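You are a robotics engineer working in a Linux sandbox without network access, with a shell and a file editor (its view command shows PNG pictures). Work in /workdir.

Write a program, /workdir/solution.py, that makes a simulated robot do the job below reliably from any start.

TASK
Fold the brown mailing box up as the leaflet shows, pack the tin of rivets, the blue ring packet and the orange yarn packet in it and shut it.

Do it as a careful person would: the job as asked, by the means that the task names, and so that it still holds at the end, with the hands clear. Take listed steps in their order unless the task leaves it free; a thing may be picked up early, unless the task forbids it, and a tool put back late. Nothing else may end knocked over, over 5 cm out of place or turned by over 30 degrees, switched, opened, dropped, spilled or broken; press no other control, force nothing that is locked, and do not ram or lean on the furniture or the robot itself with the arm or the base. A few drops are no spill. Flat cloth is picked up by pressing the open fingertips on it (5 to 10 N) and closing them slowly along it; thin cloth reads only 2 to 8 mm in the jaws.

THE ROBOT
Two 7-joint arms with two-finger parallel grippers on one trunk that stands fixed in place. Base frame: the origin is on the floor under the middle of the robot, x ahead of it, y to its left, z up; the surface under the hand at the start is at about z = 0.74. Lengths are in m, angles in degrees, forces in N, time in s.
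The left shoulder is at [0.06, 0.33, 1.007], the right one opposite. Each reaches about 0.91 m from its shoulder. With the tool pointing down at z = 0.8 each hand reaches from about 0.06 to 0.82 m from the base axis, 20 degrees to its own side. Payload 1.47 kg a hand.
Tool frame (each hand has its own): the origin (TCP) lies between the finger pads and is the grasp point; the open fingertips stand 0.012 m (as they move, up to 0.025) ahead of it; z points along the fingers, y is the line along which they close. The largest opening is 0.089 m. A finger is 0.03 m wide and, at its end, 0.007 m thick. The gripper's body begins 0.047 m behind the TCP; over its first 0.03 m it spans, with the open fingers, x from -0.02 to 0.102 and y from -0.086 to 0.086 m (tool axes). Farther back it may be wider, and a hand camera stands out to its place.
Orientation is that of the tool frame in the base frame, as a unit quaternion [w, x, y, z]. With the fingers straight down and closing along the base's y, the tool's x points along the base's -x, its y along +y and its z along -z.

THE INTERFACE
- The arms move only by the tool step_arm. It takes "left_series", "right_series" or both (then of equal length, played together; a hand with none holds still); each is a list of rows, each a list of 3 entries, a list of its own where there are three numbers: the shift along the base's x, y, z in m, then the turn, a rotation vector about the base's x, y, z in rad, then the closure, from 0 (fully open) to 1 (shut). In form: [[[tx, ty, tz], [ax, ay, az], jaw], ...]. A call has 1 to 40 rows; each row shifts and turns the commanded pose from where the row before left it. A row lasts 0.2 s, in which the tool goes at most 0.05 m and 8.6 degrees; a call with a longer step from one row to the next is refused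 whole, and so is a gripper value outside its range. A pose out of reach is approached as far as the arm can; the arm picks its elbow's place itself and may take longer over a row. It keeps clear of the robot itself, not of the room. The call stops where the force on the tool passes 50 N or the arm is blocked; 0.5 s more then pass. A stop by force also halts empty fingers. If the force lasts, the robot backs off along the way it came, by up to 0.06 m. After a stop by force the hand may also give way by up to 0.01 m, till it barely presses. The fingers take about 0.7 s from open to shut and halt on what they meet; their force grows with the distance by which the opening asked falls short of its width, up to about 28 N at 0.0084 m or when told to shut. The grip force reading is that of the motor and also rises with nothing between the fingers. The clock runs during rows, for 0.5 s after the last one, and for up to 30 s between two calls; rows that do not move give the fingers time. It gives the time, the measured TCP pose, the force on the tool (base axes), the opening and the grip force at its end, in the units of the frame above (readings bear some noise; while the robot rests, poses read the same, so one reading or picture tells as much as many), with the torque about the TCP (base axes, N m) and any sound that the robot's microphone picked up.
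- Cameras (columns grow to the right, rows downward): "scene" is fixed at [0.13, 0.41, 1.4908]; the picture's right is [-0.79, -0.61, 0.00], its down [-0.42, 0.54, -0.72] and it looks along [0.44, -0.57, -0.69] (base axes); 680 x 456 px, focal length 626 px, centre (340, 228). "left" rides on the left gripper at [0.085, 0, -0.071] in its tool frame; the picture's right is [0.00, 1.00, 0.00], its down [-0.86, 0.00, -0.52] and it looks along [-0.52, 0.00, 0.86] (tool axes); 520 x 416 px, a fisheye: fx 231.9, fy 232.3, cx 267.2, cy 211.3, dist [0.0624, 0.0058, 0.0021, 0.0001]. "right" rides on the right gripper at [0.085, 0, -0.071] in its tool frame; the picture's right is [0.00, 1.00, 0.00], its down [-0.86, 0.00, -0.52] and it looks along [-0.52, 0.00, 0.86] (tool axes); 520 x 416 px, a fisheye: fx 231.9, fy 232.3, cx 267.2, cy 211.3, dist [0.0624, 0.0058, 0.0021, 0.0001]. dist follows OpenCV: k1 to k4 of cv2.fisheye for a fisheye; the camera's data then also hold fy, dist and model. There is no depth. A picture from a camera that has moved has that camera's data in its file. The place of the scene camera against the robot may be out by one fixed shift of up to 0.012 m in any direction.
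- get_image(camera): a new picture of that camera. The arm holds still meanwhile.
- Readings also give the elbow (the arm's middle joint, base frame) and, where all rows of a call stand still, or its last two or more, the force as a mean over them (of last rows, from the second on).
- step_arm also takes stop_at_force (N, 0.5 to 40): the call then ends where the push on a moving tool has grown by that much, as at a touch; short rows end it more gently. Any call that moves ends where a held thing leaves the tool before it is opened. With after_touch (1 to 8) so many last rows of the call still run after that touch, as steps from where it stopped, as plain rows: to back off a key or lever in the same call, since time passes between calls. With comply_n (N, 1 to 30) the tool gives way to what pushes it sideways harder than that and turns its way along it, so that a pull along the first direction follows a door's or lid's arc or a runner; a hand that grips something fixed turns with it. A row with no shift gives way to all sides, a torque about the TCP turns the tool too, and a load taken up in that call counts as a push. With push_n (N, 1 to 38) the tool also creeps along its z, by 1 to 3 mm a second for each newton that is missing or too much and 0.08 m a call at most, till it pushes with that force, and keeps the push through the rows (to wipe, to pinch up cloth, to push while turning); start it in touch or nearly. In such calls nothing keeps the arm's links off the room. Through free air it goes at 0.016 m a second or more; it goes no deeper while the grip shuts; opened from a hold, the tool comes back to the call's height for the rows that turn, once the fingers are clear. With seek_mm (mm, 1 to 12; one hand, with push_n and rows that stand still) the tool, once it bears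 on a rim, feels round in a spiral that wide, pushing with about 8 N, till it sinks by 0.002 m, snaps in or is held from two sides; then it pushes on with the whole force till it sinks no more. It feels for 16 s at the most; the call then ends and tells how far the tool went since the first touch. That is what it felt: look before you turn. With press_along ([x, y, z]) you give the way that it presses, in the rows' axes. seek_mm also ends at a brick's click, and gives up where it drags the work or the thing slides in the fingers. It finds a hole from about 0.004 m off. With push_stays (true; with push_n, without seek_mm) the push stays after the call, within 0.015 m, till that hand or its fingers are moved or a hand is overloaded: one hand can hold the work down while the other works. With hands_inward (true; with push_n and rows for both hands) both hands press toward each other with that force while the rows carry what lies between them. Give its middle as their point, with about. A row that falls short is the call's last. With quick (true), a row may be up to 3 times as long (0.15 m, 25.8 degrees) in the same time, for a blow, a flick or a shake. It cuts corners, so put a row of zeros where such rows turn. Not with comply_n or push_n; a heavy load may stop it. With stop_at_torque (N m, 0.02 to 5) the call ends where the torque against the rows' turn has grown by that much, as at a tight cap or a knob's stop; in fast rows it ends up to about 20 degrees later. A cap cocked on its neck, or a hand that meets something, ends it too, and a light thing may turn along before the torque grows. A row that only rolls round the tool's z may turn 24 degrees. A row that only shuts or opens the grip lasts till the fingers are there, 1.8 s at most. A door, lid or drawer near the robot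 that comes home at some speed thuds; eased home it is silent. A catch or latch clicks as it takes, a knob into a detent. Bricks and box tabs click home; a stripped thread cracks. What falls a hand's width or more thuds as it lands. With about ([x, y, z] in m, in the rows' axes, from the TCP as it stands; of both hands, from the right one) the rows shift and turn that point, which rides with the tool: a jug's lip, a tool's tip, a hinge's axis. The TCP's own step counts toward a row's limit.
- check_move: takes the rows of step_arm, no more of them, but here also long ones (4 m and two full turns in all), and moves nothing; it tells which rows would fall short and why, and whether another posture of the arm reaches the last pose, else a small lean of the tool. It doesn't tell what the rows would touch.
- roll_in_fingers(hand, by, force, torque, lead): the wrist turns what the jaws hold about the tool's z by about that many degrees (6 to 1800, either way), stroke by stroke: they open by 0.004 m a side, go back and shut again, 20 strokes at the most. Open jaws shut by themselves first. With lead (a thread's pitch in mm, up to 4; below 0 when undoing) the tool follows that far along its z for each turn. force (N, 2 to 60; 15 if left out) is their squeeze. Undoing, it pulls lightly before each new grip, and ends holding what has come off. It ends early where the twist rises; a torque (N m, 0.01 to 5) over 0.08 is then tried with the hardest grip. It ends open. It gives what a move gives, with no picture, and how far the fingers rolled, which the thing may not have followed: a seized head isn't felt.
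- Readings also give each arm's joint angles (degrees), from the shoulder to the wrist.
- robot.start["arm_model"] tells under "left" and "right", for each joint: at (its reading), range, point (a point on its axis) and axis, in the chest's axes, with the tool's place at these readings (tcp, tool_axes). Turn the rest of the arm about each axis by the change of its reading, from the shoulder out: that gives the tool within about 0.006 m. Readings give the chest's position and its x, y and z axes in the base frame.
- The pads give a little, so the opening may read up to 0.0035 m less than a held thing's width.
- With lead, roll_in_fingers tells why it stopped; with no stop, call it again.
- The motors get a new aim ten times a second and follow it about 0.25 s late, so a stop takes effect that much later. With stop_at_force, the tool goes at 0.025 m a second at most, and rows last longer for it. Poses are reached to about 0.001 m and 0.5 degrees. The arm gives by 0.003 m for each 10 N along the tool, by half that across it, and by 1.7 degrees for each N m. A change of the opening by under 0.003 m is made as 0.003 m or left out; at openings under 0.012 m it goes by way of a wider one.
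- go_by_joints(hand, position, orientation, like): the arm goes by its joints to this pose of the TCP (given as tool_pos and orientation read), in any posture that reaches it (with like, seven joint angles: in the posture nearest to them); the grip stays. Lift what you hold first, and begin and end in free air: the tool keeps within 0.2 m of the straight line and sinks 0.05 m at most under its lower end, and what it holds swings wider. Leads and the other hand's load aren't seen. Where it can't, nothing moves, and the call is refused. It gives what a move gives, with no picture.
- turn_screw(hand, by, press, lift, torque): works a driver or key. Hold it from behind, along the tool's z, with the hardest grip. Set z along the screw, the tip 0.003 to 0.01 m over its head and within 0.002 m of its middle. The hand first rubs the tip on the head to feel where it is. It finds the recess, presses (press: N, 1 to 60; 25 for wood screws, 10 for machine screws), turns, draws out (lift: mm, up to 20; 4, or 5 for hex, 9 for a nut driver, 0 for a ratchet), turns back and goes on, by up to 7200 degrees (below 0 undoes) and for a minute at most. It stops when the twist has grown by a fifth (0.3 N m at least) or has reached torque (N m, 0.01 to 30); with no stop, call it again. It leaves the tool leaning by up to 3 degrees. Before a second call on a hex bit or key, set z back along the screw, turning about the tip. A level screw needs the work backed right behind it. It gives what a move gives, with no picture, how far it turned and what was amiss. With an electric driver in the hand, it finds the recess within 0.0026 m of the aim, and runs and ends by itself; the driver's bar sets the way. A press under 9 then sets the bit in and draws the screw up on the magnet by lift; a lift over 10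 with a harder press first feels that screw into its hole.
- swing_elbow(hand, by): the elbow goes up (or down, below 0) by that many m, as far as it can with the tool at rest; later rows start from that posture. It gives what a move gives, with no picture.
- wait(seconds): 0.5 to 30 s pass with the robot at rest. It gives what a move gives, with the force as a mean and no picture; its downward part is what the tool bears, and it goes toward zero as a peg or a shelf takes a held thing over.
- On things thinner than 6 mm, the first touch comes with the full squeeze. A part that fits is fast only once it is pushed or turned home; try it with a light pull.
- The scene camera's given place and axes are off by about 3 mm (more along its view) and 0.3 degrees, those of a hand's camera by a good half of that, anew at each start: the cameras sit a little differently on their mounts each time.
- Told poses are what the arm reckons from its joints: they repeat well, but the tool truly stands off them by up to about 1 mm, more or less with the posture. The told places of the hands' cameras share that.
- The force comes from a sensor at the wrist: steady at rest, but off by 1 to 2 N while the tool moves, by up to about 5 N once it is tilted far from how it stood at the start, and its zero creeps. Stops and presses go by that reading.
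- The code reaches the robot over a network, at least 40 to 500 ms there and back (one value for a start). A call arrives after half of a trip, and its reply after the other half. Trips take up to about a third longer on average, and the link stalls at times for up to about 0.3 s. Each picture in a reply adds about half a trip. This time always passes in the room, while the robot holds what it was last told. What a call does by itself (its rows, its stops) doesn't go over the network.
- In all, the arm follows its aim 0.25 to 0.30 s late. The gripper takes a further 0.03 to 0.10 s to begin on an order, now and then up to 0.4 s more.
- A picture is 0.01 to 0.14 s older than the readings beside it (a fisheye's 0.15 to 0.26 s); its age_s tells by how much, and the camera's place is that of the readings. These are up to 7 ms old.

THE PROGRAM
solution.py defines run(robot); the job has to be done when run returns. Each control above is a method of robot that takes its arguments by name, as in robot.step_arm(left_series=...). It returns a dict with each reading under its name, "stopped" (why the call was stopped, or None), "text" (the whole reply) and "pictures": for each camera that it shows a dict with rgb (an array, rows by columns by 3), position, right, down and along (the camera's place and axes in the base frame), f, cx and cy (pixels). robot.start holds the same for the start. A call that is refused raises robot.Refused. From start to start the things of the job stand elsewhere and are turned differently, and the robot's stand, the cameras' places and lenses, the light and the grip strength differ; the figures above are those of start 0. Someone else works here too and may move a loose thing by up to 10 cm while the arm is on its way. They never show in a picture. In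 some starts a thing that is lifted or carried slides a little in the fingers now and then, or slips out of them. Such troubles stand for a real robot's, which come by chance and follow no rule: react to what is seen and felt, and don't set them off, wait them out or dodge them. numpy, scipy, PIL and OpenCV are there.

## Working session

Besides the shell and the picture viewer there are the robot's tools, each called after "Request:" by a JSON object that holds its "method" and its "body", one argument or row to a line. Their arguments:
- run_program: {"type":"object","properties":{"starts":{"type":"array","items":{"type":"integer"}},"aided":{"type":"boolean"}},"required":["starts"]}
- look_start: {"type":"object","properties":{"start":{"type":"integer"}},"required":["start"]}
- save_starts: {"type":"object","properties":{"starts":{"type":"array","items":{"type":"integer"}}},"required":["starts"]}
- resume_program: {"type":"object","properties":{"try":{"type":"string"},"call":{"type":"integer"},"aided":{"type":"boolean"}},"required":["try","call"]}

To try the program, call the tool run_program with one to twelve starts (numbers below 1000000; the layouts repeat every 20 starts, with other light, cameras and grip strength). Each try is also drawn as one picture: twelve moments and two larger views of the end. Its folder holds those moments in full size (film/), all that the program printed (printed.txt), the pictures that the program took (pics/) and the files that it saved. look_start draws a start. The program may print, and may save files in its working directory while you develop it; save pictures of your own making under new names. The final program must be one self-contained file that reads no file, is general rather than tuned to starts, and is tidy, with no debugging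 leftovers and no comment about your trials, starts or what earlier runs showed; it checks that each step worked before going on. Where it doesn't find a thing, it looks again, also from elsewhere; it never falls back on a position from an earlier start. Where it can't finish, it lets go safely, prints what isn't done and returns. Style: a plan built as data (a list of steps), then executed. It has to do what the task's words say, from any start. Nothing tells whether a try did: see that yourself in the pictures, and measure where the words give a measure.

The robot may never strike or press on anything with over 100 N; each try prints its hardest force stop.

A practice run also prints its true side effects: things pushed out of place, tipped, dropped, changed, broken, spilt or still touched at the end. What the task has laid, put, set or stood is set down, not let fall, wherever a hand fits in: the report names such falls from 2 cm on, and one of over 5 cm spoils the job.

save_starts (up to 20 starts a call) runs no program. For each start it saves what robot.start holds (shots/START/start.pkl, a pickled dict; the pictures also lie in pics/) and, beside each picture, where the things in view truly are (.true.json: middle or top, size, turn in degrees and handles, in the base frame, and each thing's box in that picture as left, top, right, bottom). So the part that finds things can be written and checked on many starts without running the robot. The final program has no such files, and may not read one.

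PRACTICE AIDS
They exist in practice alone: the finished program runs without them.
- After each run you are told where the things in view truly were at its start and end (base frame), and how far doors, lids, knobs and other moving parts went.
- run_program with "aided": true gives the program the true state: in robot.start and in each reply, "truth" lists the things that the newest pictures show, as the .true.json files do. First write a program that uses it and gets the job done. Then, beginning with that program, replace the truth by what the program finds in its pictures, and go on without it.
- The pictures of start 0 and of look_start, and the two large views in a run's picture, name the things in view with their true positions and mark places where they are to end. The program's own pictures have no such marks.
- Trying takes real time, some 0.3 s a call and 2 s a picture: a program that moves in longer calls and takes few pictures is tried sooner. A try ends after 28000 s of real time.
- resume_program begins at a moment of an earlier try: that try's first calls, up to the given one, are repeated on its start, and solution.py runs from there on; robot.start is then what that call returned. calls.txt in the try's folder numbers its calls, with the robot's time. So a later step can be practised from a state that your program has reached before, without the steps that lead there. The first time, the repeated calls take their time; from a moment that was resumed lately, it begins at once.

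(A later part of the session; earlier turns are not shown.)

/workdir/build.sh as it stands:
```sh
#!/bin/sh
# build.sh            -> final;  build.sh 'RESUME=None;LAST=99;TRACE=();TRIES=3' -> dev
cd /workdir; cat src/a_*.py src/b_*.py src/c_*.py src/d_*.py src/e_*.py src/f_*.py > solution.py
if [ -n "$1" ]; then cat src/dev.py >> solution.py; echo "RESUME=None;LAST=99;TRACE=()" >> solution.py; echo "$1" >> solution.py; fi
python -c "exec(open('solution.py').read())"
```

```bash
cd /workdir && cat src/a_geometry.py src/c_hands.py src/d_job.py
```

```text
import re
from collections import namedtuple
from contextlib import suppress
from functools import lru_cache

import cv2
import numpy as np
from scipy.spatial.transform import Rotation

# Lengths are in mm and angles in degrees. Heights count from the table's top.
TABLE_Z = 740.0
HANDS = ("left", "right")
OTHER = {"left": "right", "right": "left"}
UP = np.array([0.0, 0.0, 1.0])
WIDEST = 88.8

Pose = namedtuple("Pose", "place axes gap")


class Setback(Exception):
    """A step did not go as meant; it may be tried again."""


# ---------------------------------------------------------------- geometry

def vec(*values):
    return np.array(values, float)


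def level(azimuth):
    """The level unit vector at this azimuth."""
    return vec(np.cos(np.radians(azimuth)), np.sin(np.radians(azimuth)), 0)


def turn(axis, angle):
    x, y, z = np.asarray(axis, float) / np.linalg.norm(axis)
    k = np.array([[0, -z, y], [z, 0, -x], [-y, x, 0]])
    return np.eye(3) + np.sin(np.radians(angle)) * k + (1 - np.cos(np.radians(angle))) * k @ k


def wrap(angle):
    return (angle + 180) % 360 - 180


def from_robot(position):
    return np.asarray(position, float) * 1000 - TABLE_Z * UP


def to_robot(point):
    return [float(v) for v in (point + TABLE_Z * UP) / 1000]


def pointing_down(camera, lean=0, toward=0):
    """Tool axes: fingers down, the camera at one azimuth, the hand leaning toward another."""
    return turn(level(toward + 90), lean) @ turn(UP, camera - 180) @ np.diag([-1.0, 1.0, -1.0])


def tip_reach(gap):
    """How far the fingertips stand ahead of the TCP at this opening."""
    return float(np.interp(gap, (0, 22, 44, 58, 75, 89), (24.3, 24.8, 23.3, 21, 17.2, 12.3)))


def hand_balls(pose):
    """The hand and wrist as rows of x, y, z and radius."""
    gap, tip = pose.gap, tip_reach(pose.gap)
    balls = [(0, 0, -72, 27), (0, 0, -165, 42), (0, 0, -200, 44), (0, 0, -240, 48), (0, 0, -280, 55),
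             (90, 0, -80, 22), (65, 0, -103, 9), (48, 0, -115, 9)]
    for s in (-1, 1):
        for x in (-10, 0, 10):
            balls += [(x, s * (gap / 2 + 3), tip - 5, 6)]
            balls += [(0.8 * x, s * (gap / 2 + 6), tip - back, 8) for back in (16, 28)]
        link = np.linspace((0, s * (gap / 2 + 9), tip - 42), (0, s * (44 + 0.36 * gap), -47 - 0.24 * gap), 4)
        balls += [(*point, 13) for point in link]
        balls += [(0, s * 28, -72, 27), (0, s * 22, -100, 33), (0, s * 16, -130, 37)]
    balls = np.array(balls, float)
    return np.column_stack([pose.place + balls[:, :3] @ pose.axes.T, balls[:, 3]])


# ---------------------------------------------------------------- the box
# Its frame lies under the middle of the floor: y points to the lid, x to the near side.

NEAR, BACK, FAR, FRONT = 0, 90, 180, 270
CARD = 3.0


def symmetric(*half):
    return list(half) + [(-x, y) for x, y in half]


def flipped(outline):
    return [(-x, y) for x, y in outline]


SIDE = [(76.5, -73.5), (121.5, -73.5), (121.5, 73.5), (76.5, 73.5)]
FRONT_EAR = [(80, -73.5), (120, -73.5), (120, -113), (110, -131), (80, -131)]
BACK_EAR = [(80, 73.5), (119, 73.5), (119, 106), (109, 126), (80, 126)]
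WING = [(71, 128), (73, 128), (85, 135), (100, 152), (109.5, 168), (109.5, 244), (73, 258), (71, 258)]

# name: (the panel it hangs on, the way it lies from its crease, the crease's offset, its flat outline)
PANELS = {
    "floor": (None, 0, 0, symmetric((76.5, -76.5), (76.5, 76.5))),
    "near side": ("floor", NEAR, 76.5, SIDE),
    "far side": ("floor", FAR, 76.5, flipped(SIDE)),
    "near front ear": ("near side", FRONT, 73.5, FRONT_EAR),
    "far front ear": ("far side", FRONT, 73.5, flipped(FRONT_EAR)),
    "near back ear": ("near side", BACK, 73.5, BACK_EAR),
    "far back ear": ("far side", BACK, 73.5, flipped(BACK_EAR)),
    "front wall": ("floor", FRONT, 76.5, symmetric((77, -76.5), (77, -121.5))),
    "wall top": ("front wall", FRONT, 121.5, symmetric((74, -121.5), (74, -128))),
    "inner wall": ("wall top", FRONT, 128, symmetric((73.5, -128), (71, -171), (60, -173))),
    "back wall": ("floor", BACK, 76.5, symmetric((77, 76.5), (77, 122))),
    "lid": ("back wall", BACK, 122, symmetric((73, 122), (73, 265.5))),
    "near wing": ("lid", NEAR, 71, WING),
    "far wing": ("lid", FAR, 71, flipped(WING)),
    "flap": ("lid", BACK, 264, symmetric((67, 264), (56.5, 302))),
}
SLABS = {name: np.array([(x, y, z) for x, y in panel[3] for z in (0, CARD)], float)
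         for name, panel in PANELS.items()}


@lru_cache(maxsize=4096)
def crease(way, offset, angle):
    """The rigid motion that folds a panel up about its crease."""
    motion = np.eye(4)
    hinge = level(way) * offset + UP * CARD / 2
    motion[:3, :3] = turn(level(way - 90), angle)
    motion[:3, 3] = hinge - motion[:3, :3] @ hinge
    return motion


def tipped(point, tilt):
    """Where a point of the tray is when the tray is tipped up about the back wall's crease."""
    return (crease(BACK, 76.5, -tilt) @ np.append(point, 1))[:3]


class Box(dict):
    """The box's place (x, y, yaw), the tray's tilt and the angle of each crease."""

    def __missing__(self, key):
        return 0.0

    def but(self, changes):
        return Box({**self, **changes})

    def moved(self, shift, twist):
        return self.but({"x": self["x"] + shift[0], "y": self["y"] + shift[1], "yaw": self["yaw"] + twist})

    @property
    def axes(self):
        return turn(UP, self["yaw"])

    @property
    def origin(self):
        return vec(self["x"], self["y"], 0)

    def world(self, point):
        return self.origin + np.asarray(point, float) @ self.axes.T

    def local(self, point):
        return (point - self.origin) @ self.axes

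    def tip(self, point, axes, gap=0.0, offset=(0, 0)):
        """The pose that brings the fingers' end to a point of the box, the tool's axes being these."""
        axes = self.axes @ axes
        return Pose(self.world(point) - axes @ vec(*offset, tip_reach(gap)), axes, gap)

    def pad(self, point, axes, gap, way):
        """Likewise for the end of the pad that stands this way from the other."""
        return self.tip(point, axes, gap, (0, np.sign(axes[:, 1] @ level(way)) * gap / 2))

    def heel(self, point, axes):
        """Likewise for the corner of the shut fingers that points away from the camera."""
        return self.tip(point, axes, 0.0, (-15, 0))

    def slabs(self):
        """The corners of every panel, in the world."""
        root = np.eye(4)
        root[:3, :3], root[:3, 3] = self.axes, self.origin
        frames = {None: root @ crease(BACK, 76.5, -self["tilt"])}
        corners = []
        for name, (parent, way, offset, _) in PANELS.items():
            angle = self[name] + (self["tilt"] if name == "back wall" else 0)
            frames[name] = frames[parent] @ crease(way, offset, angle)
            corners.append(SLABS[name] @ frames[name][:3, :3].T + frames[name][:3, 3])
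        return corners



# ---------------------------------------------------------------- the arms

CLEAR_HEIGHT = 215


class Arm:
    """One arm's joints, to pick a posture with the elbow up and the wrist unflipped."""

    def __init__(self, hand, start):
        model, chest = start["arm_model"][hand], from_robot(start["chest position"])
        self.side = 1 if hand == "right" else -1
        self.at, self.range, self.axes = (np.array(model[key]) for key in ("at", "range", "axis"))
        self.points = chest + 1000 * np.array(model["point"])
        self.tcp = chest + 1000 * np.array(model["tcp"])
        self.tool = Rotation.from_matrix(np.array(model["tool_axes"]).T).as_matrix()

    def forward(self, angles):
        """The tool's place and axes, and each joint's point and axis."""
        spin, shift, points, axes = np.eye(3), np.zeros(3), [], []
        for point, axis, change in zip(self.points, self.axes, angles - self.at):
            points.append(spin @ point + shift)
            axes.append(spin @ axis)
            spin = spin @ turn(axis, change)
            shift = points[-1] - spin @ point
        return spin @ self.tcp + shift, spin @ self.tool, np.array(points), np.array(axes)

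    def solve(self, pose, angles):
        """Joint angles for a pose, found from these, and by how much they miss it."""
        for _ in range(60):
            place, tool, points, axes = self.forward(angles)
            miss = np.r_[pose.place - place, 300 * Rotation.from_matrix(pose.axes @ tool.T).as_rotvec()]
            if np.linalg.norm(miss) < 0.2:
                break
            slope = np.vstack([np.cross(axes, place - points).T, 300 * axes.T])
            change = np.degrees(slope.T @ np.linalg.solve(slope @ slope.T + 100 * np.eye(6), miss))
            angles = np.clip(angles + change * min(1, 15 / np.abs(change).max()), *self.range.T)
        return angles, np.linalg.norm(miss)

    def posture(self, pose):
        swing = self.side * self.span(pose.place - 250 * pose.axes[:, 2])[1]
        found = [self.solve(pose, vec(swing, 10, 0, 90, 0, 80, roll)) for roll in (-120, 0, 120)]
        return min(found, key=lambda f: 100 * f[1] + np.abs(f[0]) @ vec(0, 0, 1, 0, 0.5, 0, 0.2))[0]

    def span(self, point):
        """A point's level distance from the shoulder, and its azimuth."""
        x, y, _ = point - self.points[0]
        return np.hypot(x, y), np.degrees(np.arctan2(y, x))

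    def reaching(self, points):
        """Tool axes for these points of the table: the camera away from the shoulder, leaning back if it is far."""
        distance, away = max(map(self.span, points))
        return pointing_down(away, np.clip((distance - 620) / 7, 0, 35), away + 180)

    def overhead(self, pose):
        """A pose raised to a clear height, and drawn toward the shoulder if it would stretch the arm there."""
        pose = raised(pose)
        while self.span(pose.place)[0] > 550 and self.posture(pose)[3] < 40:
            pose = moved(pose, -15 * level(self.span(pose.place)[1]))
        return pose


def relative(start, end):
    """The shift and the rotation vector from one pose to another."""
    return end.place - start.place, Rotation.from_matrix(end.axes @ start.axes.T).as_rotvec()


def moved(pose, shift):
    return pose._replace(place=pose.place + shift)


def raised(pose, height=CLEAR_HEIGHT):
    return moved(pose, UP * max(0, height - pose.place[2]))


def row(start, end):
    shift, spin = relative(start, end)
    return [(shift / 1000).tolist(), spin.tolist(), float(np.clip(1 - end.gap / WIDEST, 0, 1))]


def in_steps(start, stops, step, swing):
    """Stops (each a pose by hand) with as many poses between as keep each row short."""
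    frames = []
    for stop in stops:
        moves = {hand: relative(start[hand], stop[hand]) for hand in stop}
        count = int(np.ceil(max(max(np.linalg.norm(shift) / step, np.degrees(np.linalg.norm(spin)) / swing, 1)
                                for shift, spin in moves.values())))
        for share in np.arange(1, count + 1) / count:
            frames.append({hand: Pose(start[hand].place + share * shift,
                                      Rotation.from_rotvec(share * spin).as_matrix() @ start[hand].axes,
                                      stop[hand].gap) for hand, (shift, spin) in moves.items()})
        start = stop
    return frames


class Hands:
    """Both hands: where they are aimed, and what they feel and see."""

    def __init__(self, robot):
        self.robot, self.reading = robot, robot.start
        self.arms = {hand: Arm(hand, robot.start) for hand in HANDS}
        self.aim = {hand: self.pose(hand) for hand in HANDS}
        self.zero = {hand: np.zeros(3) for hand in HANDS}
        self.mounting = {hand: np.zeros(6) for hand in HANDS}
        self.heard = ""

    def pose(self, hand):
        w, x, y, z = self.reading[f"{hand}_orientation"]
        return Pose(from_robot(self.reading[f"{hand}_tool_pos"]), Rotation.from_quat([x, y, z, w]).as_matrix(),
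                    1000 * self.reading[f"{hand}_finger_gap"])

    def force(self, hand):
        return vec(*self.reading[f"{hand}_wrist_force"]) - self.zero[hand]

    def grips(self, hand):
        return self.pose(hand).gap > self.aim[hand].gap + 5

    def tare(self, hand):
        self.zero[hand] = vec(*self.reading[f"{hand}_wrist_force"])

    def wait(self, seconds):
        self.reading = self.robot.wait(seconds=seconds)

    def shot(self, hand):
        picture = self.robot.get_image(camera=hand)["pictures"][hand]
        return Shot(picture, self.mounting[hand], np.vstack([hand_balls(self.pose(each)) for each in HANDS]))

    def jump(self, hand, pose):
        """Go to a pose in free air by the joints, into a good posture."""
        x, y, z, w = Rotation.from_matrix(pose.axes).as_quat().tolist()
        self.reading = self.robot.go_by_joints(hand=hand, position=to_robot(pose.place), orientation=[w, x, y, z],
                                               like=self.arms[hand].posture(pose).tolist())
        self.aim[hand] = self.pose(hand)._replace(gap=self.aim[hand].gap)

    def move(self, step=45, swing=8, still=0, touch=None, **ways):
        """Take either hand or both through lists of poses. Tells whether a touch of that force ended it."""
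        stops = [dict(zip(ways, poses)) for poses in zip(*ways.values())]
        frames = in_steps(self.aim, stops + stops[-1:] * still, step, swing)
        options = {"stop_at_force": touch} if touch else {}
        while frames:
            batch = frames[:40]
            series = {f"{hand}_series": [row(a[hand], b[hand]) for a, b in zip([self.aim] + batch, batch)]
                      for hand in batch[0]}
            self.reading = self.robot.step_arm(**series, **options)
            self.heard += " ".join(re.findall("heard.*", self.reading["text"]))
            stopped, meant = self.reading["stopped"], {**self.aim, **batch[-1]}
            if not stopped and "out of reach" not in self.reading["text"]:
                self.aim, frames = meant, frames[40:]
                continue
            self.aim = {hand: self.pose(hand)._replace(gap=meant[hand].gap) for hand in HANDS}
            if stopped and "left the tool" in stopped:
                rest = frames[int(re.search(r"row (\d+)", stopped)[1]) - 1:]
                frames = in_steps(self.aim, [{**meant, **frame} for frame in rest], step, swing)
            elif stopped and touch and "limit" not in stopped and "blocked" not in stopped:
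                return True
            else:
                raise Setback(stopped or "a pose was out of reach")
        return False

    def go(self, hand, *poses, **options):
        return self.move(**{hand: poses}, **options)

    def ease(self, hand, pose):
        """Go gently to a pose that should be free, and take the force there as zero."""
        if self.go(hand, pose, touch=6, still=2):
            raise Setback("a hand met something on its way down")
        self.tare(hand)

    def bearing(self, hand, force, give, shift=0.0):
        """The pose, shifted so, at which a hand that gives by so many mm a newton would feel this force."""
        return moved(self.aim[hand], shift + (self.force(hand) - force) * give)

    def above(self, **poses):
        """Rise, and go to high over these poses."""
        for stop in (self.aim, {**self.aim, **poses}):
            self.move(still=1, **{hand: [self.arms[hand].overhead(pose)] for hand, pose in stop.items()})


# ---------------------------------------------------------------- what is known of the table

VIEWPOINTS = [((470, 220), (470, -220)), ((430, 100), (430, -400)), ((560, 320), (560, -100))]


def viewpoint(spot):
    return Box().tip((*spot, 290), pointing_down(0, 12, 180))


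class Job:
    """The hands, the box as last seen, and the table."""

    def __init__(self, robot):
        self.hands = Hands(robot)
        self.box = Box()
        self.shots, self.edge, self.picked_at = [], None, None

    @property
    def middle(self):
        return vec(self.edge + 250, 50, 0)

    def look_from(self, left, right):
        self.hands.above(left=left, right=right)
        self.shots = [self.hands.shot(hand) for hand in HANDS]

    def look_over_box(self, camera=FAR, height=220):
        self.look_from(self.box.tip((10, -140, height), pointing_down(camera)),
                       self.box.tip((10, 120, height), pointing_down(camera)))

    def settle(self, box, creases):
        """Fit a guess at the box to the pictures. Tells whether the fit was good enough to keep."""
        charts = charts_round(box, self.shots, 80, 3.0)
        box = fit(box, charts, (), 9)
        for name in creases:
            box = scan(box, charts, name)
        box = fit(box, charts, creases, 5)
        charts = charts_round(box, self.shots, 20, 1.2)
        box = fit(box, charts, creases, 2)
        if agreement(box, charts) > 0.8:
            self.box = box
        return self.box is box

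    def find(self, creases):
        """Search the whole table for the box, from one viewpoint after another."""
        for spots in VIEWPOINTS:
            self.look_from(*map(viewpoint, spots))
            if self.settle(search(self.box, self.shots, range(0, 360, 5)), creases):
                return
        raise Setback("the box is not to be seen")

    def look(self, creases=()):
        """Measure the box's place and these creases."""
        for _ in range(2):
            self.look_over_box()
            if self.settle(self.box, creases):
                return
            if not self.settle(search(self.box, self.shots, self.box["yaw"] + np.arange(-40, 41, 5)), creases):
                self.find(creases)

    def seek(self, item):
        """Search the table for an item: in the newest pictures, and then from one viewpoint after another."""
        for spots in (None, *VIEWPOINTS):
            if spots:
                self.look_from(*map(viewpoint, spots))
            seen = sight(item, self.shots, self.middle, 420)
            if seen:
                return seen
        raise Setback(f"the {item.name} is not to be seen")
```

```bash
cd /workdir && cat src/b_vision.py; cat sum.sh; ls runs | tail -30
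```

```text
# ---------------------------------------------------------------- seeing

PLACE = ("x", "y", "yaw")


def project(picture, eye, axes, points):
    """Pixels of world points in a hand camera's fisheye picture."""
    x, y, z = np.moveaxis((points - eye) @ axes, -1, 0)
    radius = np.maximum(np.hypot(x, y), 1e-9)
    theta = np.arctan2(radius, z)
    scale = theta * np.polyval([*picture["dist"][::-1], 1], theta ** 2) / radius
    return np.stack([picture["cx"] + picture["f"] * x * scale,
                     picture["cy"] + picture["fy"] * y * scale], -1).astype(np.float32)


def remounted(eye, axes, error):
    """A camera's place and axes after a shift and a turn in its own axes."""
    return eye + axes @ error[:3], axes @ Rotation.from_rotvec(np.radians(error[3:])).as_matrix()


class Shot:
    """A hand camera's picture, balanced to a grey table, and where the robot doesn't hide it."""

    def __init__(self, picture, error, balls):
        self.picture = picture
        told = np.column_stack([picture[axis] for axis in ("right", "down", "along")])
        self.eye, self.axes = remounted(from_robot(picture["position"]), told, error)
        rgb = cv2.GaussianBlur(picture["rgb"].astype(np.float32), (0, 0), 0.6) + 4
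        rows, columns = np.indices(rgb.shape[:2])
        self.clear = ((np.hypot(columns - picture["cx"], rows - picture["cy"]) < 255) & (rows < 335)).astype(np.uint8)
        spans = np.linalg.norm(balls[:, :3] - self.eye, axis=1)
        for ball, span, pixel in zip(balls, spans, self.pixels(balls[:, :3])):
            if ball[3] < 0.3 * span or span > 130:
                radius = picture["f"] * np.arcsin(min(1.0, (1.1 * ball[3] + 2) / span))
                cv2.circle(self.clear, (int(pixel[0]), int(pixel[1])), int(radius), 0, -1)
        seen = rgb[self.clear > 0]
        seen = seen[seen.min(1) > 0.6 * np.median(seen.min(1))]
        warmth = np.log(seen[:, 0] / seen[:, 2])
        grey = np.percentile(seen[np.abs(warmth - np.percentile(warmth, 20)) < 0.08], 70, axis=0)
        self.rgb, self.white = (rgb / grey).astype(np.float32), 249 / grey

    def pixels(self, points):
        return project(self.picture, self.eye, self.axes, points)


class Chart:
    """A shot laid out on a level plane, as a map seen from above."""

    def __init__(self, shot, low, high, step, height=0.0):
        self.shot, self.low, self.step, self.height = shot, np.asarray(low, float)[:2], step, height
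        x, y = np.meshgrid(np.arange(low[0], high[0], step), np.arange(low[1], high[1], step))
        self.points = np.dstack([x, y, np.full_like(x, height)])
        pixels = shot.pixels(self.points)
        self.rgb = cv2.remap(shot.rgb, pixels, None, cv2.INTER_LINEAR, borderValue=(1, 1, 1))
        self.seen = cv2.remap(shot.clear, pixels, None, cv2.INTER_NEAREST) > 0
        self.warmth = np.log(self.rgb[..., 0] / self.rgb[..., 2])
        self.trust = (np.clip((self.rgb[..., 0] - 0.1) / 0.1, 0, 1) * self.seen).astype(np.float32)
        self.brown = np.clip((self.warmth - 0.28) / 0.16, -1, 1) * self.trust
        self.detail = ((shot.eye[2] - height) ** 2 / ((self.points - shot.eye) ** 2).sum(2)).astype(np.float32)

    def cover(self, solids):
        """What convex solids hide of the plane from the camera, as a mask from 0 to 1."""
        mask, eye = np.zeros(self.seen.shape, np.uint8), self.shot.eye
        for solid in solids:
            stretch = (eye[2] - self.height) / np.maximum(eye[2] - solid[:, 2:], 20)
            pixels = (eye[:2] + (solid[:, :2] - eye[:2]) * stretch - self.low) / self.step
            cv2.fillConvexPoly(mask, cv2.convexHull((pixels * 16).astype(np.int32)), 255, cv2.LINE_AA, 4)
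        return mask.astype(np.float32) / 255

    def misfit(self, solids, blur):
        """How much more or less brown there is than these solids would make."""
        excess = (self.brown - self.trust * (2 * self.cover(solids) - 1)) * self.detail
        return cv2.GaussianBlur(excess, (0, 0), blur / self.step).ravel() * self.step * np.sqrt(blur / 60)


def charts_round(box, shots, margin, step):
    charts, corners = [], np.vstack(box.slabs())
    for shot in shots:
        stretch = shot.eye[2] / np.maximum(shot.eye[2] - corners[:, 2:], 0.4 * shot.eye[2])
        shadow = shot.eye[:2] + (corners[:, :2] - shot.eye[:2]) * stretch
        charts.append(Chart(shot, shadow.min(0) - margin, shadow.max(0) + margin, step))
    return charts


def least_misfit(misfit, start, spread, rounds):
    """The values near these, by about their spread, that make a misfit least (Gauss-Newton)."""
    change, units = np.zeros(len(start)), np.eye(len(start))
    for _ in range(rounds):
        values = start + change * spread
        slope = np.array([misfit(values + unit * spread / 2) - misfit(values - unit * spread / 2) for unit in units])
        change -= np.linalg.solve(slope @ slope.T + units, slope @ misfit(values) + change)
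    return start + change * spread


def fit(box, charts, creases, blur):
    """The box with its place and these creases changed to suit the pictures."""
    names = (*PLACE, *creases)

    def misfit(values):
        slabs = box.but(dict(zip(names, values))).slabs()
        return np.concatenate([chart.misfit(slabs, blur) for chart in charts])

    spread = blur * vec(1.5, 1.5, 0.5, *[3] * len(creases))
    return box.but(dict(zip(names, least_misfit(misfit, vec(*(box[name] for name in names)), spread, 4))))


def mounting_errors(box, shots):
    """How each camera sits on its hand, from its shots of the flat blank out of several directions."""
    charts = {hand: charts_round(box, shots[hand], 25, 1.5) for hand in HANDS}

    def misfit(values):
        slabs, parts = box.but(dict(zip(PLACE, values))).slabs(), []
        for hand, error in zip(HANDS, values[3:].reshape(2, 6)):
            for chart in charts[hand]:
                shot = chart.shot
                eye, axes = remounted(shot.eye, shot.axes, error)
                parts.append(chart.misfit([shot.eye + (slab - eye) @ axes @ shot.axes.T for slab in slabs], 3))
        return np.concatenate(parts)

    start = vec(*(box[name] for name in PLACE), *np.zeros(12))
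    values = least_misfit(misfit, start, vec(4, 4, 1, *[2, 2, 2.5, 0.3, 0.3, 0.3] * 2), 4)
    return dict(zip(HANDS, values[3:].reshape(2, 6)))


def scan(box, charts, name):
    """The box with that angle of a crease which suits the pictures best; in doubt, the one it has."""
    def merit(guess):
        brown = sum(np.vdot(chart.cover(guess.slabs()), chart.brown) * chart.step ** 2 for chart in charts)
        return brown - 4 * abs(guess[name] - box[name])

    return max([box] + [box.but({name: float(angle)}) for angle in range(0, 121, 6)], key=merit)


def agreement(box, charts):
    """The share of the outline's rim that is brown within and not brown without."""
    good = total = 0.0
    for chart in charts:
        inside = (chart.cover(box.slabs()) > 0.5).astype(np.uint8)
        for side, sign in ((inside, 1), (1 - inside, -1)):
            depth = cv2.distanceTransform(side, cv2.DIST_L2, 3) * chart.step
            rim = chart.brown[(depth > 3) & (depth < 9)] * sign
            good, total = good + (rim > 0.2).sum(), total + (np.abs(rim) > 0.2).sum()
    return good / total if total * charts[0].step ** 2 > 3000 else 0.0


def search(box, shots, yaws):
    """The place on the whole table that suits a box of this shape best."""
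    step, half = 4.0, 340
    charts = [Chart(shot, (-150, -1050), (1200, 750), step) for shot in shots]
    brown = sum(chart.brown for chart in charts) / np.maximum(sum(chart.seen for chart in charts), 1)
    stencil = Chart(shots[0], box.origin - half, box.origin + half, step)
    best = (-np.inf, box)
    for yaw in yaws:
        inside = stencil.cover(box.but({"yaw": yaw}).slabs())
        rim = cv2.dilate(inside, np.ones((11, 11))) - inside
        match = cv2.matchTemplate(brown.astype(np.float32), inside - 2 * rim, cv2.TM_CCORR)
        _, value, _, corner = cv2.minMaxLoc(match)
        x, y = charts[0].low + np.array(corner) * step + half
        if value > best[0]:
            best = (value, box.but({"x": x, "y": y, "yaw": yaw}))
    return best[1]


def table_edge(shots, beyond):
    """The x of the table's front edge, short of a place that is on the table."""
    xs, steps = np.arange(100.0, beyond, 4), []
    for shot in shots:
        chart = Chart(shot, (xs[0], -450), (beyond, 350), 4)
        light = np.where(chart.seen & (np.abs(chart.warmth) < 0.3), np.log(chart.rgb.mean(2)), np.nan)
        steps.append(light[:, 6:] - light[:, :-6])
    steps = np.vstack(steps)
    known = np.isfinite(steps).sum(0)
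    if known.max() < 40:
        raise Setback("the table's edge is not in view")
    rising = ((steps > 0.15).sum(0) > 0.6 * known) & (known >= 40)
    return xs[3:-3][rising].max() if rising.any() else xs[3:-3][known >= 40].min()


def clutter(box, shots, edge):
    """Points of the coloured things that lie on the table to the left of the box."""
    points = []
    for shot in shots:
        chart = Chart(shot, (edge, box["y"]), (edge + 500, 450), 4)
        coloured = chart.seen & (np.abs(chart.warmth) > 0.45) & (chart.rgb.max(2) > 0.25)
        own = cv2.dilate(chart.cover(box.slabs()), np.ones((7, 7))) > 0
        others = cv2.morphologyEx((coloured & ~own).astype(np.uint8), cv2.MORPH_OPEN, np.ones((3, 3)))
        points.append(chart.points[others > 0][:, :2])
    return np.vstack(points)



# The colours are told by differences of linear light, which glare leaves as they are.

def yellow(r, g, b):
    return (np.abs(r - g) < 0.7 * (g - b)) & (g - b > 0.4 * np.minimum(g, 1.5) + 0.02)


def blue(r, g, b):
    return (b - r > 0.3 * np.minimum(b, 1) + 0.02) & (b - g > 0.2 * np.minimum(b, 1))


def orange(r, g, b):
    strength = (r - g) * ((r - g > 1.7 * (g - b)) & (r - g < 8 * (g - b)))
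    return (strength > max(0.7, 0.45 * strength.max())) | ((strength > 0) & (b < 0.085 * r))


# size and patch are the sides of an item and of its coloured part, which is seen at height above its foot.
Item = namedtuple("Item", "name size patch height colour")
TIN = Item("tin of rivets", (47, 47), (32, 32), 17, yellow)
BLUE = Item("blue ring packet", (52, 40), (52, 40), 9, blue)
ORANGE = Item("orange yarn packet", (48, 42), (48, 42), 9, orange)
ITEMS = (TIN, BLUE, ORANGE)
BOARD = 6

Sighting = namedtuple("Sighting", "place yaw misfit")


def patches(chart, colour):
    """The outlines of a colour's patches, taking in more and more of the glare that they border on."""
    light = chart.rgb ** 2.2
    coloured = colour(*cv2.split(light)) & chart.seen
    for glare in (np.inf, chart.shot.white ** 2.2, 1.7, 1.4, 1.15, 0.95):
        count, labels = cv2.connectedComponents((coloured | (light > glare).any(2)).astype(np.uint8))
        tinted = np.bincount(labels[coloured], minlength=count) > 0.05 * np.bincount(labels.ravel())
        mask = tinted[labels].astype(np.uint8)
        for operation, width in ((cv2.MORPH_CLOSE, 17), (cv2.MORPH_OPEN, 9)):
            disc = cv2.getStructuringElement(cv2.MORPH_ELLIPSE, (int(width / chart.step) | 1,) * 2)
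            mask = cv2.morphologyEx(mask, operation, disc)
        yield from cv2.findContours(mask, cv2.RETR_EXTERNAL, cv2.CHAIN_APPROX_SIMPLE)[0]


def sight(item, shots, middle, reach):
    """The best match for an item within reach of a point, with the azimuth of its long side, or None."""
    found, step = [], 1.0 if reach < 150 else 2.0
    for shot in shots:
        chart = Chart(shot, middle - reach, middle + reach, step, BOARD + item.height)
        for outline in patches(chart, item.colour):
            centre, sides, yaw = cv2.minAreaRect(outline)
            place = vec(*(chart.low + step * np.array(centre)), 0)
            raggedness = 1 - cv2.contourArea(outline) / max(np.prod(sides), 1)
            for quarter in (0, 90):
                # A packet's side adds to its patch toward the camera.
                slant = [abs((shot.eye - place) @ level(yaw + quarter + way)) / shot.eye[2] for way in (0, 90)]
                expected = np.array(item.patch) + 2 * (17 - item.height) * np.array(slant)
                misfit = np.abs(step * (np.roll(sides, quarter // 90) + 1) / expected - 1).max()
                found.append(Sighting(place, yaw + quarter, misfit + raggedness))
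    return min((each for each in found if each.misfit < 0.42), key=lambda each: each.misfit, default=None)
#!/bin/sh
# sum.sh N : only troubles and the last step of the last N runs
for d in $(ls -d /workdir/runs/*|sort -V|tail -${1:-1}); do echo "== $(basename $d)"; grep -v -e mount -e '^   @' -e 'click, click' -e 'left the tool' $d/log.txt | awk '/^[0-9]+ /{last=$0; if(p){print; last=""}; p=0; next} /^END|^GAVE/{if(last)print last; print; next} {print; p=1}' | sed -e 's/ j4.*|/ |/' -e 's/  */ /g' -e 's/(the readings are.*//' | cut -c1-${2:-200}; done
063_start57
063_start64
063_start84
064_start200
064_start204
064_start211
064_start212
064_start213
064_start217
064_start218
064_start220
064_start224
064_start231
065_start204
066_start300
066_start304
066_start313
066_start316
066_start317
066_start319
066_start320
066_start324
067_start333
067_start336
067_start337
067_start339
067_start353
067_start356
067_start357
067_start359
```

```bash
cd /workdir && ./build.sh && wc -l solution.py && awk '{ if (length($0) > 130) print FILENAME": "FNR": "length($0) }' solution.py; grep -n -i -e 'RESUME' -e 'TRACE' -e 'truth' -e 'open(' solution.py; cp solution.py sol_068.py; cp -r src src_068
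```

```text
1202 solution.py
```

Request:
{"method": "run_program", "body": {
  "starts": [100,104,111,112,113,114,115,116,117,118,119,109]
}}

```text
start 100: the program ran to its end; ended at 1025 s after 529 calls; force stops 0; side effects: none; picture: runs/068_start100/film.png
truly, at the start (base frame, m): brown mailing box middle [0.569, -0.113, 0.741], turned 158.0 degrees; tin of rivets middle [0.588, 0.152, 0.754], turned -38.0 degrees; brown mailing box inside top [0.568, -0.114, 0.743], turned 158.0 degrees; blue ring packet middle [0.638, 0.215, 0.754], turned -38.0 degrees; orange yarn packet middle [0.686, 0.276, 0.754], turned -38.0 degrees; brown mailing box right back ear middle [0.441, -0.167, 0.741], turned to 0.0 degrees (shut 90.0, open 0.0); brown mailing box right side middle [0.477, -0.076, 0.741], turned to 0.0 degrees (shut 90.0, open 0.0); brown mailing box right lid wing middle [0.413, -0.262, 0.741], turned to 0.0 degrees (shut 90.0, open 0.0); brown mailing box back wall middle [0.532, -0.205, 0.741], turned to -0.0 degrees (shut 90.0, open 0.0); brown mailing box lid middle [0.497, -0.292, 0.741], turned to 0.0 degrees (shut 90.0, open 0.0); brown mailing box right front ear middle [0.515, 0.019, 0.741], turned to -0.0 degrees (shut 90.0, open 0.0); brown mailing box left back ear middle [0.624, -0.241, 0.741], turned to 0.0 degrees (shut 90.0, open 0.0); brown mailing box lid flap middle [0.464, -0.375, 0.741], turned to 0.0 degrees (shut 90.0, open 0.0); brown mailing box left lid wing middle [0.579, -0.328, 0.741], turned to 0.0 degrees (shut 90.0, open 0.0); brown mailing box front wall middle [0.606, -0.02, 0.741], turned to -0.0 degrees (shut 90.0, open 0.0); brown mailing box left side middle [0.661, -0.149, 0.741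], turned to -0.0 degrees (shut 90.0, open 0.0)
truly, at the end (base frame, m): brown mailing box middle [0.49, -0.092, 0.741], turned 179.0 degrees; brown mailing box inside top [0.49, -0.094, 0.743], turned 179.0 degrees; brown mailing box wall top middle [0.491, -0.018, 0.787], turned to 89.3 degrees (shut 90.0, open 0.0); brown mailing box back wall middle [0.489, -0.17, 0.764], turned to 87.2 degrees (shut 90.0, open 0.0); brown mailing box lid flap middle [0.49, -0.027, 0.769], turned to 86.7 degrees (shut 90.0, open 0.0); brown mailing box lid middle [0.49, -0.099, 0.787], turned to 92.8 degrees (shut 90.0, open 0.0); brown mailing box front wall middle [0.491, -0.015, 0.764], turned to 89.3 degrees (shut 90.0, open 0.0); brown mailing box inner wall middle [0.49, -0.022, 0.764], turned to 89.8 degrees (shut 90.0, open 0.0); brown mailing box left back ear middle [0.54, -0.166, 0.764], turned to 89.3 degrees (shut 90.0, open 0.0); brown mailing box left front ear middle [0.539, -0.019, 0.764], turned to 89.6 degrees (shut 90.0, open 0.0); brown mailing box right lid wing middle [0.418, -0.095, 0.769], turned to 91.9 degrees (shut 90.0, open 0.0); brown mailing box left lid wing middle [0.561, -0.097, 0.769], turned to 92.9 degrees (shut 90.0, open 0.0); brown mailing box right side middle [0.413, -0.091, 0.764], turned to 89.1 degrees (shut 90.0, open 0.0); brown mailing box left side middle [0.567, -0.093, 0.764], turned to 89.1 degrees (shut 90.0, open 0.0); small picking board middle [0.638, 0.215, 0.743], turned -38.0 degrees; box folding leaflet middle [0.868, -0.178, 0.873], turned -89.0 degrees
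truly, parts that move: brown mailing box right back ear turns from 90 (shut) to 0 (open) degrees: 0 at the start, 0 to 154.8 on the way, 89.3 at the end; brown mailing box right side turns from 90 (shut) to 0 (open) degrees: 0 at the start, 0 to 125.5 on the way, 89.1 at the end; brown mailing box right lid wing turns from 90 (shut) to 0 (open) degrees: 0 at the start, -0.1 to 154.9 on the way, 91.9 at the end; brown mailing box back wall turns from 90 (shut) to 0 (open) degrees: -0 at the start, -0.7 to 91 on the way, 87.2 at the end; brown mailing box lid turns from 90 (shut) to 0 (open) degrees: 0 at the start, -0.2 to 92.8 on the way, 92.8 at the end; brown mailing box right front ear turns from 90 (shut) to 0 (open) degrees: -0 at the start, -0 to 137.3 on the way, 89.6 at the end; brown mailing box left back ear turns from 90 (shut) to 0 (open) degrees: 0 at the start, 0 to 151.6 on the way, 89.3 at the end; brown mailing box lid flap turns from 90 (shut) to 0 (open) degrees: 0 at the start, 0 to 119.6 on the way, 86.7 at the end
Could not fold up the far side: the panel's edge slipped off the finger
Could not fold up the far side: the panel's edge slipped off the finger
Could not roll the front over and lock its tabs: the tabs did not click into their slots
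The box is folded, packed and shut.

start 104: the program ran to its end; ended at 934 s after 452 calls; force stops 0; side effects: none; picture: runs/068_start104/film.png
truly, at the start (base frame, m): brown mailing box middle [0.665, -0.262, 0.741], turned -173.0 degrees; tin of rivets middle [0.517, 0.032, 0.754], turned -40.0 degrees; brown mailing box inside top [0.665, -0.263, 0.743], turned -173.0 degrees; blue ring packet middle [0.569, 0.093, 0.754], turned -40.0 degrees; orange yarn packet middle [0.619, 0.153, 0.754], turned -40.0 degrees; small picking board middle [0.569, 0.093, 0.743], turned -40.0 degrees; brown mailing box right side middle [0.566, -0.275, 0.741], turned to -0.0 degrees (shut 90.0, open 0.0); brown mailing box right back ear middle [0.579, -0.372, 0.741], turned to 0.0 degrees (shut 90.0, open 0.0); brown mailing box right front ear middle [0.553, -0.174, 0.741], turned to -0.0 degrees (shut 90.0, open 0.0); brown mailing box right lid wing middle [0.602, -0.468, 0.741], turned to 0.0 degrees (shut 90.0, open 0.0); brown mailing box inner wall middle [0.645, -0.112, 0.741], turned to 0.0 degrees (shut 90.0, open 0.0); brown mailing box back wall middle [0.677, -0.36, 0.741], turned to -0.0 degrees (shut 90.0, open 0.0); brown mailing box front wall middle [0.652, -0.163, 0.741], turned to -0.0 degrees (shut 90.0, open 0.0); brown mailing box wall top middle [0.648, -0.138, 0.741], turned to -0.0 degrees (shut 90.0, open 0.0); brown mailing box lid middle [0.69, -0.453, 0.741], turned to 0.0 degrees (shut 90.0, open 0.0)
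truly, at the end (base frame, m): brown mailing box middle [0.486, -0.124, 0.741], turned -180.0 degrees; brown mailing box inside top [0.486, -0.126, 0.743], turned -180.0 degrees; brown mailing box wall top middle [0.485, -0.051, 0.787], turned to 89.1 degrees (shut 90.0, open 0.0); brown mailing box back wall middle [0.486, -0.201, 0.764], turned to 89.7 degrees (shut 90.0, open 0.0); brown mailing box lid middle [0.486, -0.129, 0.785], turned to 91.5 degrees (shut 90.0, open 0.0); brown mailing box front wall middle [0.485, -0.047, 0.764], turned to 89.3 degrees (shut 90.0, open 0.0); brown mailing box inner wall middle [0.486, -0.054, 0.764], turned to 89.9 degrees (shut 90.0, open 0.0); brown mailing box lid flap middle [0.486, -0.058, 0.765], turned to 88.7 degrees (shut 90.0, open 0.0); brown mailing box left back ear middle [0.537, -0.197, 0.764], turned to 89.5 degrees (shut 90.0, open 0.0); brown mailing box left front ear middle [0.534, -0.051, 0.764], turned to 89.6 degrees (shut 90.0, open 0.0); brown mailing box left lid wing middle [0.556, -0.127, 0.768], turned to 95.7 degrees (shut 90.0, open 0.0); brown mailing box right side middle [0.409, -0.124, 0.764], turned to 89.2 degrees (shut 90.0, open 0.0); brown mailing box left side middle [0.563, -0.124, 0.764], turned to 89.2 degrees (shut 90.0, open 0.0); small picking board middle [0.568, 0.093, 0.743], turned -40.0 degrees
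truly, parts that move: brown mailing box right side turns from 90 (shut) to 0 (open) degrees: -0 at the start, -0 to 126.4 on the way, 89.2 at the end; brown mailing box right back ear turns from 90 (shut) to 0 (open) degrees: 0 at the start, 0 to 154.8 on the way, 89.9 at the end; brown mailing box right front ear turns from 90 (shut) to 0 (open) degrees: -0 at the start, -0 to 134.3 on the way, 89.6 at the end; brown mailing box right lid wing turns from 90 (shut) to 0 (open) degrees: 0 at the start, -0.1 to 158.4 on the way, 94.1 at the end; brown mailing box inner wall turns from 90 (shut) to 0 (open) degrees: 0 at the start, 0 to 119 on the way, 89.9 at the end; brown mailing box back wall turns from 90 (shut) to 0 (open) degrees: -0 at the start, -0.7 to 91.4 on the way, 89.7 at the end; brown mailing box front wall turns from 90 (shut) to 0 (open) degrees: -0 at the start, -0.2 to 90.5 on the way, 89.3 at the end; brown mailing box wall top turns from 90 (shut) to 0 (open) degrees: -0 at the start, -0 to 91.5 on the way, 89.1 at the end
The box is folded, packed and shut.

start 111: the program ran to its end; ended at 843 s after 436 calls; force stops 0; side effects: none; picture: runs/068_start111/film.png
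truly, at the start (base frame, m): brown mailing box middle [0.524, -0.074, 0.741], turned 146.0 degrees; tin of rivets middle [0.67, 0.235, 0.754], turned 72.0 degrees; brown mailing box inside top [0.523, -0.076, 0.743], turned 146.0 degrees; blue ring packet middle [0.594, 0.26, 0.754], turned 72.0 degrees; orange yarn packet middle [0.52, 0.284, 0.754], turned 72.0 degrees; small picking board middle [0.594, 0.26, 0.743], turned 72.0 degrees; brown mailing box back wall middle [0.468, -0.157, 0.741], turned to -0.0 degrees (shut 90.0, open 0.0); brown mailing box right back ear middle [0.387, -0.101, 0.741], turned to 0.0 degrees (shut 90.0, open 0.0); brown mailing box right front ear middle [0.498, 0.065, 0.741], turned to -0.0 degrees (shut 90.0, open 0.0); brown mailing box right side middle [0.441, -0.019, 0.741], turned to 0.0 degrees (shut 90.0, open 0.0); brown mailing box lid middle [0.416, -0.235, 0.741], turned to 0.0 degrees (shut 90.0, open 0.0); brown mailing box right lid wing middle [0.34, -0.187, 0.741], turned to 0.0 degrees (shut 90.0, open 0.0); brown mailing box left back ear middle [0.551, -0.211, 0.741], turned to 0.0 degrees (shut 90.0, open 0.0); brown mailing box left side middle [0.606, -0.129, 0.741], turned to 0.0 degrees (shut 90.0, open 0.0); brown mailing box left lid wing middle [0.488, -0.287, 0.741], turned to 0.0 degrees (shut 90.0, open 0.0); brown mailing box inner wall middle [0.608, 0.051, 0.741], turned to 0.0 degrees (shut 90.0, open 0.0)
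truly, at the end (base frame, m): brown mailing box middle [0.452, -0.13, 0.741], turned 178.0 degrees; brown mailing box inside top [0.452, -0.132, 0.743], turned 178.0 degrees; brown mailing box wall top middle [0.454, -0.057, 0.787], turned to 89.6 degrees (shut 90.0, open 0.0); brown mailing box back wall middle [0.449, -0.208, 0.764], turned to 88.2 degrees (shut 90.0, open 0.0); brown mailing box lid middle [0.451, -0.137, 0.786], turned to 92.3 degrees (shut 90.0, open 0.0); brown mailing box front wall middle [0.454, -0.054, 0.764], turned to 89.3 degrees (shut 90.0, open 0.0); brown mailing box lid flap middle [0.454, -0.065, 0.767], turned to 87.5 degrees (shut 90.0, open 0.0); brown mailing box inner wall middle [0.454, -0.061, 0.764], turned to 89.4 degrees (shut 90.0, open 0.0); brown mailing box left back ear middle [0.5, -0.206, 0.764], turned to 89.4 degrees (shut 90.0, open 0.0); brown mailing box left front ear middle [0.503, -0.059, 0.764], turned to 89.6 degrees (shut 90.0, open 0.0); brown mailing box right lid wing middle [0.381, -0.131, 0.769], turned to 96.2 degrees (shut 90.0, open 0.0); brown mailing box left lid wing middle [0.522, -0.137, 0.769], turned to 93.2 degrees (shut 90.0, open 0.0); brown mailing box right side middle [0.375, -0.128, 0.764], turned to 89.2 degrees (shut 90.0, open 0.0); brown mailing box left side middle [0.528, -0.133, 0.764], turned to 89.2 degrees (shut 90.0, open 0.0); small picking board middle [0.594, 0.26, 0.743], turned 72.0 degrees; box folding leaflet middle [0.795, -0.104, 0.873], turned -95.0 degrees
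truly, parts that move: brown mailing box back wall turns from 90 (shut) to 0 (open) degrees: -0 at the start, -0.8 to 91.4 on the way, 88.2 at the end; brown mailing box right back ear turns from 90 (shut) to 0 (open) degrees: 0 at the start, 0 to 153 on the way, 89.4 at the end; brown mailing box right front ear turns from 90 (shut) to 0 (open) degrees: -0 at the start, -0 to 137.6 on the way, 89.6 at the end; brown mailing box right side turns from 90 (shut) to 0 (open) degrees: 0 at the start, 0 to 125.6 on the way, 89.2 at the end; brown mailing box lid turns from 90 (shut) to 0 (open) degrees: 0 at the start, -0.1 to 92.3 on the way, 92.3 at the end; brown mailing box right lid wing turns from 90 (shut) to 0 (open) degrees: 0 at the start, 0 to 161.7 on the way, 96.2 at the end; brown mailing box left back ear turns from 90 (shut) to 0 (open) degrees: 0 at the start, 0 to 152.5 on the way, 89.4 at the end; brown mailing box left side turns from 90 (shut) to 0 (open) degrees: 0 at the start, 0 to 126.6 on the way, 89.2 at the end
The box is folded, packed and shut.

start 112: the program ran to its end; ended at 771 s after 398 calls; force stops 0; side effects: none; picture: runs/068_start112/film.png
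truly, at the start (base frame, m): brown mailing box middle [0.461, -0.075, 0.741], turned 178.0 degrees; tin of rivets middle [0.507, 0.317, 0.754], turned 151.0 degrees; brown mailing box inside top [0.461, -0.077, 0.743], turned 178.0 degrees; blue ring packet middle [0.467, 0.248, 0.754], turned 151.0 degrees; orange yarn packet middle [0.429, 0.18, 0.754], turned 151.0 degrees; brown mailing box left side middle [0.56, -0.079, 0.741], turned to -0.0 degrees (shut 90.0, open 0.0); brown mailing box back wall middle [0.457, -0.175, 0.741], turned to -0.0 degrees (shut 90.0, open 0.0); brown mailing box front wall middle [0.465, 0.024, 0.741], turned to -0.0 degrees (shut 90.0, open 0.0); brown mailing box left back ear middle [0.556, -0.178, 0.741], turned to 0.0 degrees (shut 90.0, open 0.0); brown mailing box left front ear middle [0.564, 0.022, 0.741], turned to -0.0 degrees (shut 90.0, open 0.0); brown mailing box wall top middle [0.466, 0.05, 0.741], turned to -0.0 degrees (shut 90.0, open 0.0); brown mailing box right side middle [0.362, -0.071, 0.741], turned to -0.0 degrees (shut 90.0, open 0.0); brown mailing box inner wall middle [0.467, 0.075, 0.741], turned to 0.0 degrees (shut 90.0, open 0.0); brown mailing box right back ear middle [0.358, -0.17, 0.741], turned to 0.0 degrees (shut 90.0, open 0.0); brown mailing box right front ear middle [0.366, 0.03, 0.741], turned to -0.0 degrees (shut 90.0, open 0.0); brown mailing box lid middle [0.453, -0.268, 0.741], turned to 0.0 degrees (shut 90.0, open 0.0)
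truly, at the end (base frame, m): brown mailing box middle [0.448, -0.133, 0.741], turned -179.0 degrees; brown mailing box inside top [0.448, -0.134, 0.743], turned -179.0 degrees; brown mailing box wall top middle [0.446, -0.059, 0.786], turned to 91.7 degrees (shut 90.0, open 0.0); brown mailing box back wall middle [0.45, -0.21, 0.764], turned to 87.2 degrees (shut 90.0, open 0.0); brown mailing box front wall middle [0.446, -0.056, 0.764], turned to 89.3 degrees (shut 90.0, open 0.0); brown mailing box lid flap middle [0.447, -0.067, 0.767], turned to 86.4 degrees (shut 90.0, open 0.0); brown mailing box lid middle [0.448, -0.14, 0.786], turned to 93.1 degrees (shut 90.0, open 0.0); brown mailing box inner wall middle [0.446, -0.063, 0.764], turned to 87.4 degrees (shut 90.0, open 0.0); brown mailing box left back ear middle [0.501, -0.205, 0.764], turned to 89.3 degrees (shut 90.0, open 0.0); brown mailing box left front ear middle [0.495, -0.058, 0.764], turned to 89.6 degrees (shut 90.0, open 0.0); brown mailing box left lid wing middle [0.519, -0.135, 0.769], turned to 94.4 degrees (shut 90.0, open 0.0); brown mailing box right side middle [0.371, -0.134, 0.764], turned to 89.3 degrees (shut 90.0, open 0.0); brown mailing box left side middle [0.525, -0.131, 0.764], turned to 89.3 degrees (shut 90.0, open 0.0); small picking board middle [0.469, 0.246, 0.743], turned 150.0 degrees; firebar middle [0.574, -0.6, 0.761], turned -90.0 degrees; firebar middle [0.596, -0.6, 0.761], turned -90.0 degrees
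truly, parts that move: brown mailing box left side turns from 90 (shut) to 0 (open) degrees: -0 at the start, -0 to 125.8 on the way, 89.3 at the end; brown mailing box back wall turns from 90 (shut) to 0 (open) degrees: -0 at the start, -0.8 to 91.4 on the way, 87.2 at the end; brown mailing box front wall turns from 90 (shut) to 0 (open) degrees: -0 at the start, -0.2 to 90.5 on the way, 89.3 at the end; brown mailing box left back ear turns from 90 (shut) to 0 (open) degrees: 0 at the start, 0 to 152.4 on the way, 89.3 at the end; brown mailing box left front ear turns from 90 (shut) to 0 (open) degrees: -0 at the start, -0 to 135.4 on the way, 89.6 at the end; brown mailing box wall top turns from 90 (shut) to 0 (open) degrees: -0 at the start, -0 to 93.9 on the way, 91.7 at the end; brown mailing box right side turns from 90 (shut) to 0 (open) degrees: -0 at the start, -0 to 126.4 on the way, 89.3 at the end; brown mailing box inner wall turns from 90 (shut) to 0 (open) degrees: 0 at the start, 0 to 117.8 on the way, 87.4 at the end
The box is folded, packed and shut.

start 113: the program ran to its end; ended at 925 s after 429 calls; force stops 0; side effects: none; picture: runs/068_start113/film.png
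truly, at the start (base frame, m): brown mailing box middle [0.576, -0.316, 0.741], turned 175.0 degrees; tin of rivets middle [0.632, 0.195, 0.754], turned 145.0 degrees; brown mailing box inside top [0.576, -0.318, 0.743], turned 175.0 degrees; blue ring packet middle [0.586, 0.129, 0.754], turned 145.0 degrees; orange yarn packet middle [0.542, 0.065, 0.754], turned 145.0 degrees; brown mailing box right front ear middle [0.486, -0.206, 0.741], turned to -0.0 degrees (shut 90.0, open 0.0); small picking board middle [0.586, 0.129, 0.743], turned 145.0 degrees; brown mailing box right side middle [0.477, -0.308, 0.741], turned to -0.0 degrees (shut 90.0, open 0.0); brown mailing box wall top middle [0.587, -0.192, 0.741], turned to -0.0 degrees (shut 90.0, open 0.0); brown mailing box front wall middle [0.585, -0.217, 0.741], turned to -0.0 degrees (shut 90.0, open 0.0); brown mailing box inner wall middle [0.589, -0.166, 0.741], turned to 0.0 degrees (shut 90.0, open 0.0); brown mailing box right back ear middle [0.469, -0.406, 0.741], turned to 0.0 degrees (shut 90.0, open 0.0); brown mailing box left front ear middle [0.684, -0.224, 0.741], turned to -0.0 degrees (shut 90.0, open 0.0); brown mailing box back wall middle [0.567, -0.415, 0.741], turned to -0.0 degrees (shut 90.0, open 0.0); brown mailing box left side middle [0.675, -0.325, 0.741], turned to -0.0 degrees (shut 90.0, open 0.0); red club t-shirt middle [0.611, 0.378, 0.77], its own corners (two of the hem, then the upper outer ends) [[0.577, 0.362, 0.747], [0.604, 0.36, 0.741], [0.669, 0.292, 0.741], [0.583, 0.478, 0.741]], the middle of its top edge [0.654, 0.404, 0.741], 21% lying open
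truly, at the end (base frame, m): brown mailing box middle [0.489, -0.09, 0.741], turned 179.0 degrees; brown mailing box inside top [0.489, -0.092, 0.743], turned 179.0 degrees; brown mailing box wall top middle [0.491, -0.017, 0.787], turned to 90.2 degrees (shut 90.0, open 0.0); brown mailing box back wall middle [0.488, -0.168, 0.764], turned to 87.2 degrees (shut 90.0, open 0.0); brown mailing box front wall middle [0.491, -0.013, 0.764], turned to 89.3 degrees (shut 90.0, open 0.0); brown mailing box lid flap middle [0.491, -0.025, 0.768], turned to 86.5 degrees (shut 90.0, open 0.0); brown mailing box lid middle [0.489, -0.097, 0.786], turned to 93.0 degrees (shut 90.0, open 0.0); brown mailing box inner wall middle [0.491, -0.021, 0.764], turned to 88.9 degrees (shut 90.0, open 0.0); brown mailing box left back ear middle [0.539, -0.165, 0.764], turned to 89.4 degrees (shut 90.0, open 0.0); brown mailing box left front ear middle [0.539, -0.018, 0.764], turned to 89.6 degrees (shut 90.0, open 0.0); brown mailing box right lid wing middle [0.419, -0.093, 0.769], turned to 95.5 degrees (shut 90.0, open 0.0); brown mailing box left lid wing middle [0.56, -0.096, 0.769], turned to 94.1 degrees (shut 90.0, open 0.0); brown mailing box right side middle [0.412, -0.089, 0.764], turned to 89.2 degrees (shut 90.0, open 0.0); brown mailing box left side middle [0.566, -0.092, 0.764], turned to 89.2 degrees (shut 90.0, open 0.0); small picking board middle [0.586, 0.129, 0.743], turned 145.0 degrees; box folding leaflet middle [0.844, -0.258, 0.873], turned -81.0 degrees
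truly, parts that move: brown mailing box right front ear turns from 90 (shut) to 0 (open) degrees: -0 at the start, -0 to 134.4 on the way, 89.6 at the end; brown mailing box right side turns from 90 (shut) to 0 (open) degrees: -0 at the start, -0 to 126.1 on the way, 89.2 at the end; brown mailing box wall top turns from 90 (shut) to 0 (open) degrees: -0 at the start, -0 to 92.7 on the way, 90.2 at the end; brown mailing box front wall turns from 90 (shut) to 0 (open) degrees: -0 at the start, -0.2 to 90.5 on the way, 89.3 at the end; brown mailing box inner wall turns from 90 (shut) to 0 (open) degrees: 0 at the start, 0 to 117.2 on the way, 88.9 at the end; brown mailing box right back ear turns from 90 (shut) to 0 (open) degrees: 0 at the start, 0 to 153.5 on the way, 89.3 at the end; brown mailing box left front ear turns from 90 (shut) to 0 (open) degrees: -0 at the start, -0 to 135.7 on the way, 89.6 at the end; brown mailing box back wall turns from 90 (shut) to 0 (open) degrees: -0 at the start, -0.8 to 91.3 on the way, 87.2 at the end
The box is folded, packed and shut.

start 114: the program ran to its end; ended at 853 s after 454 calls; force stops 0; side effects: none; picture: runs/068_start114/film.png
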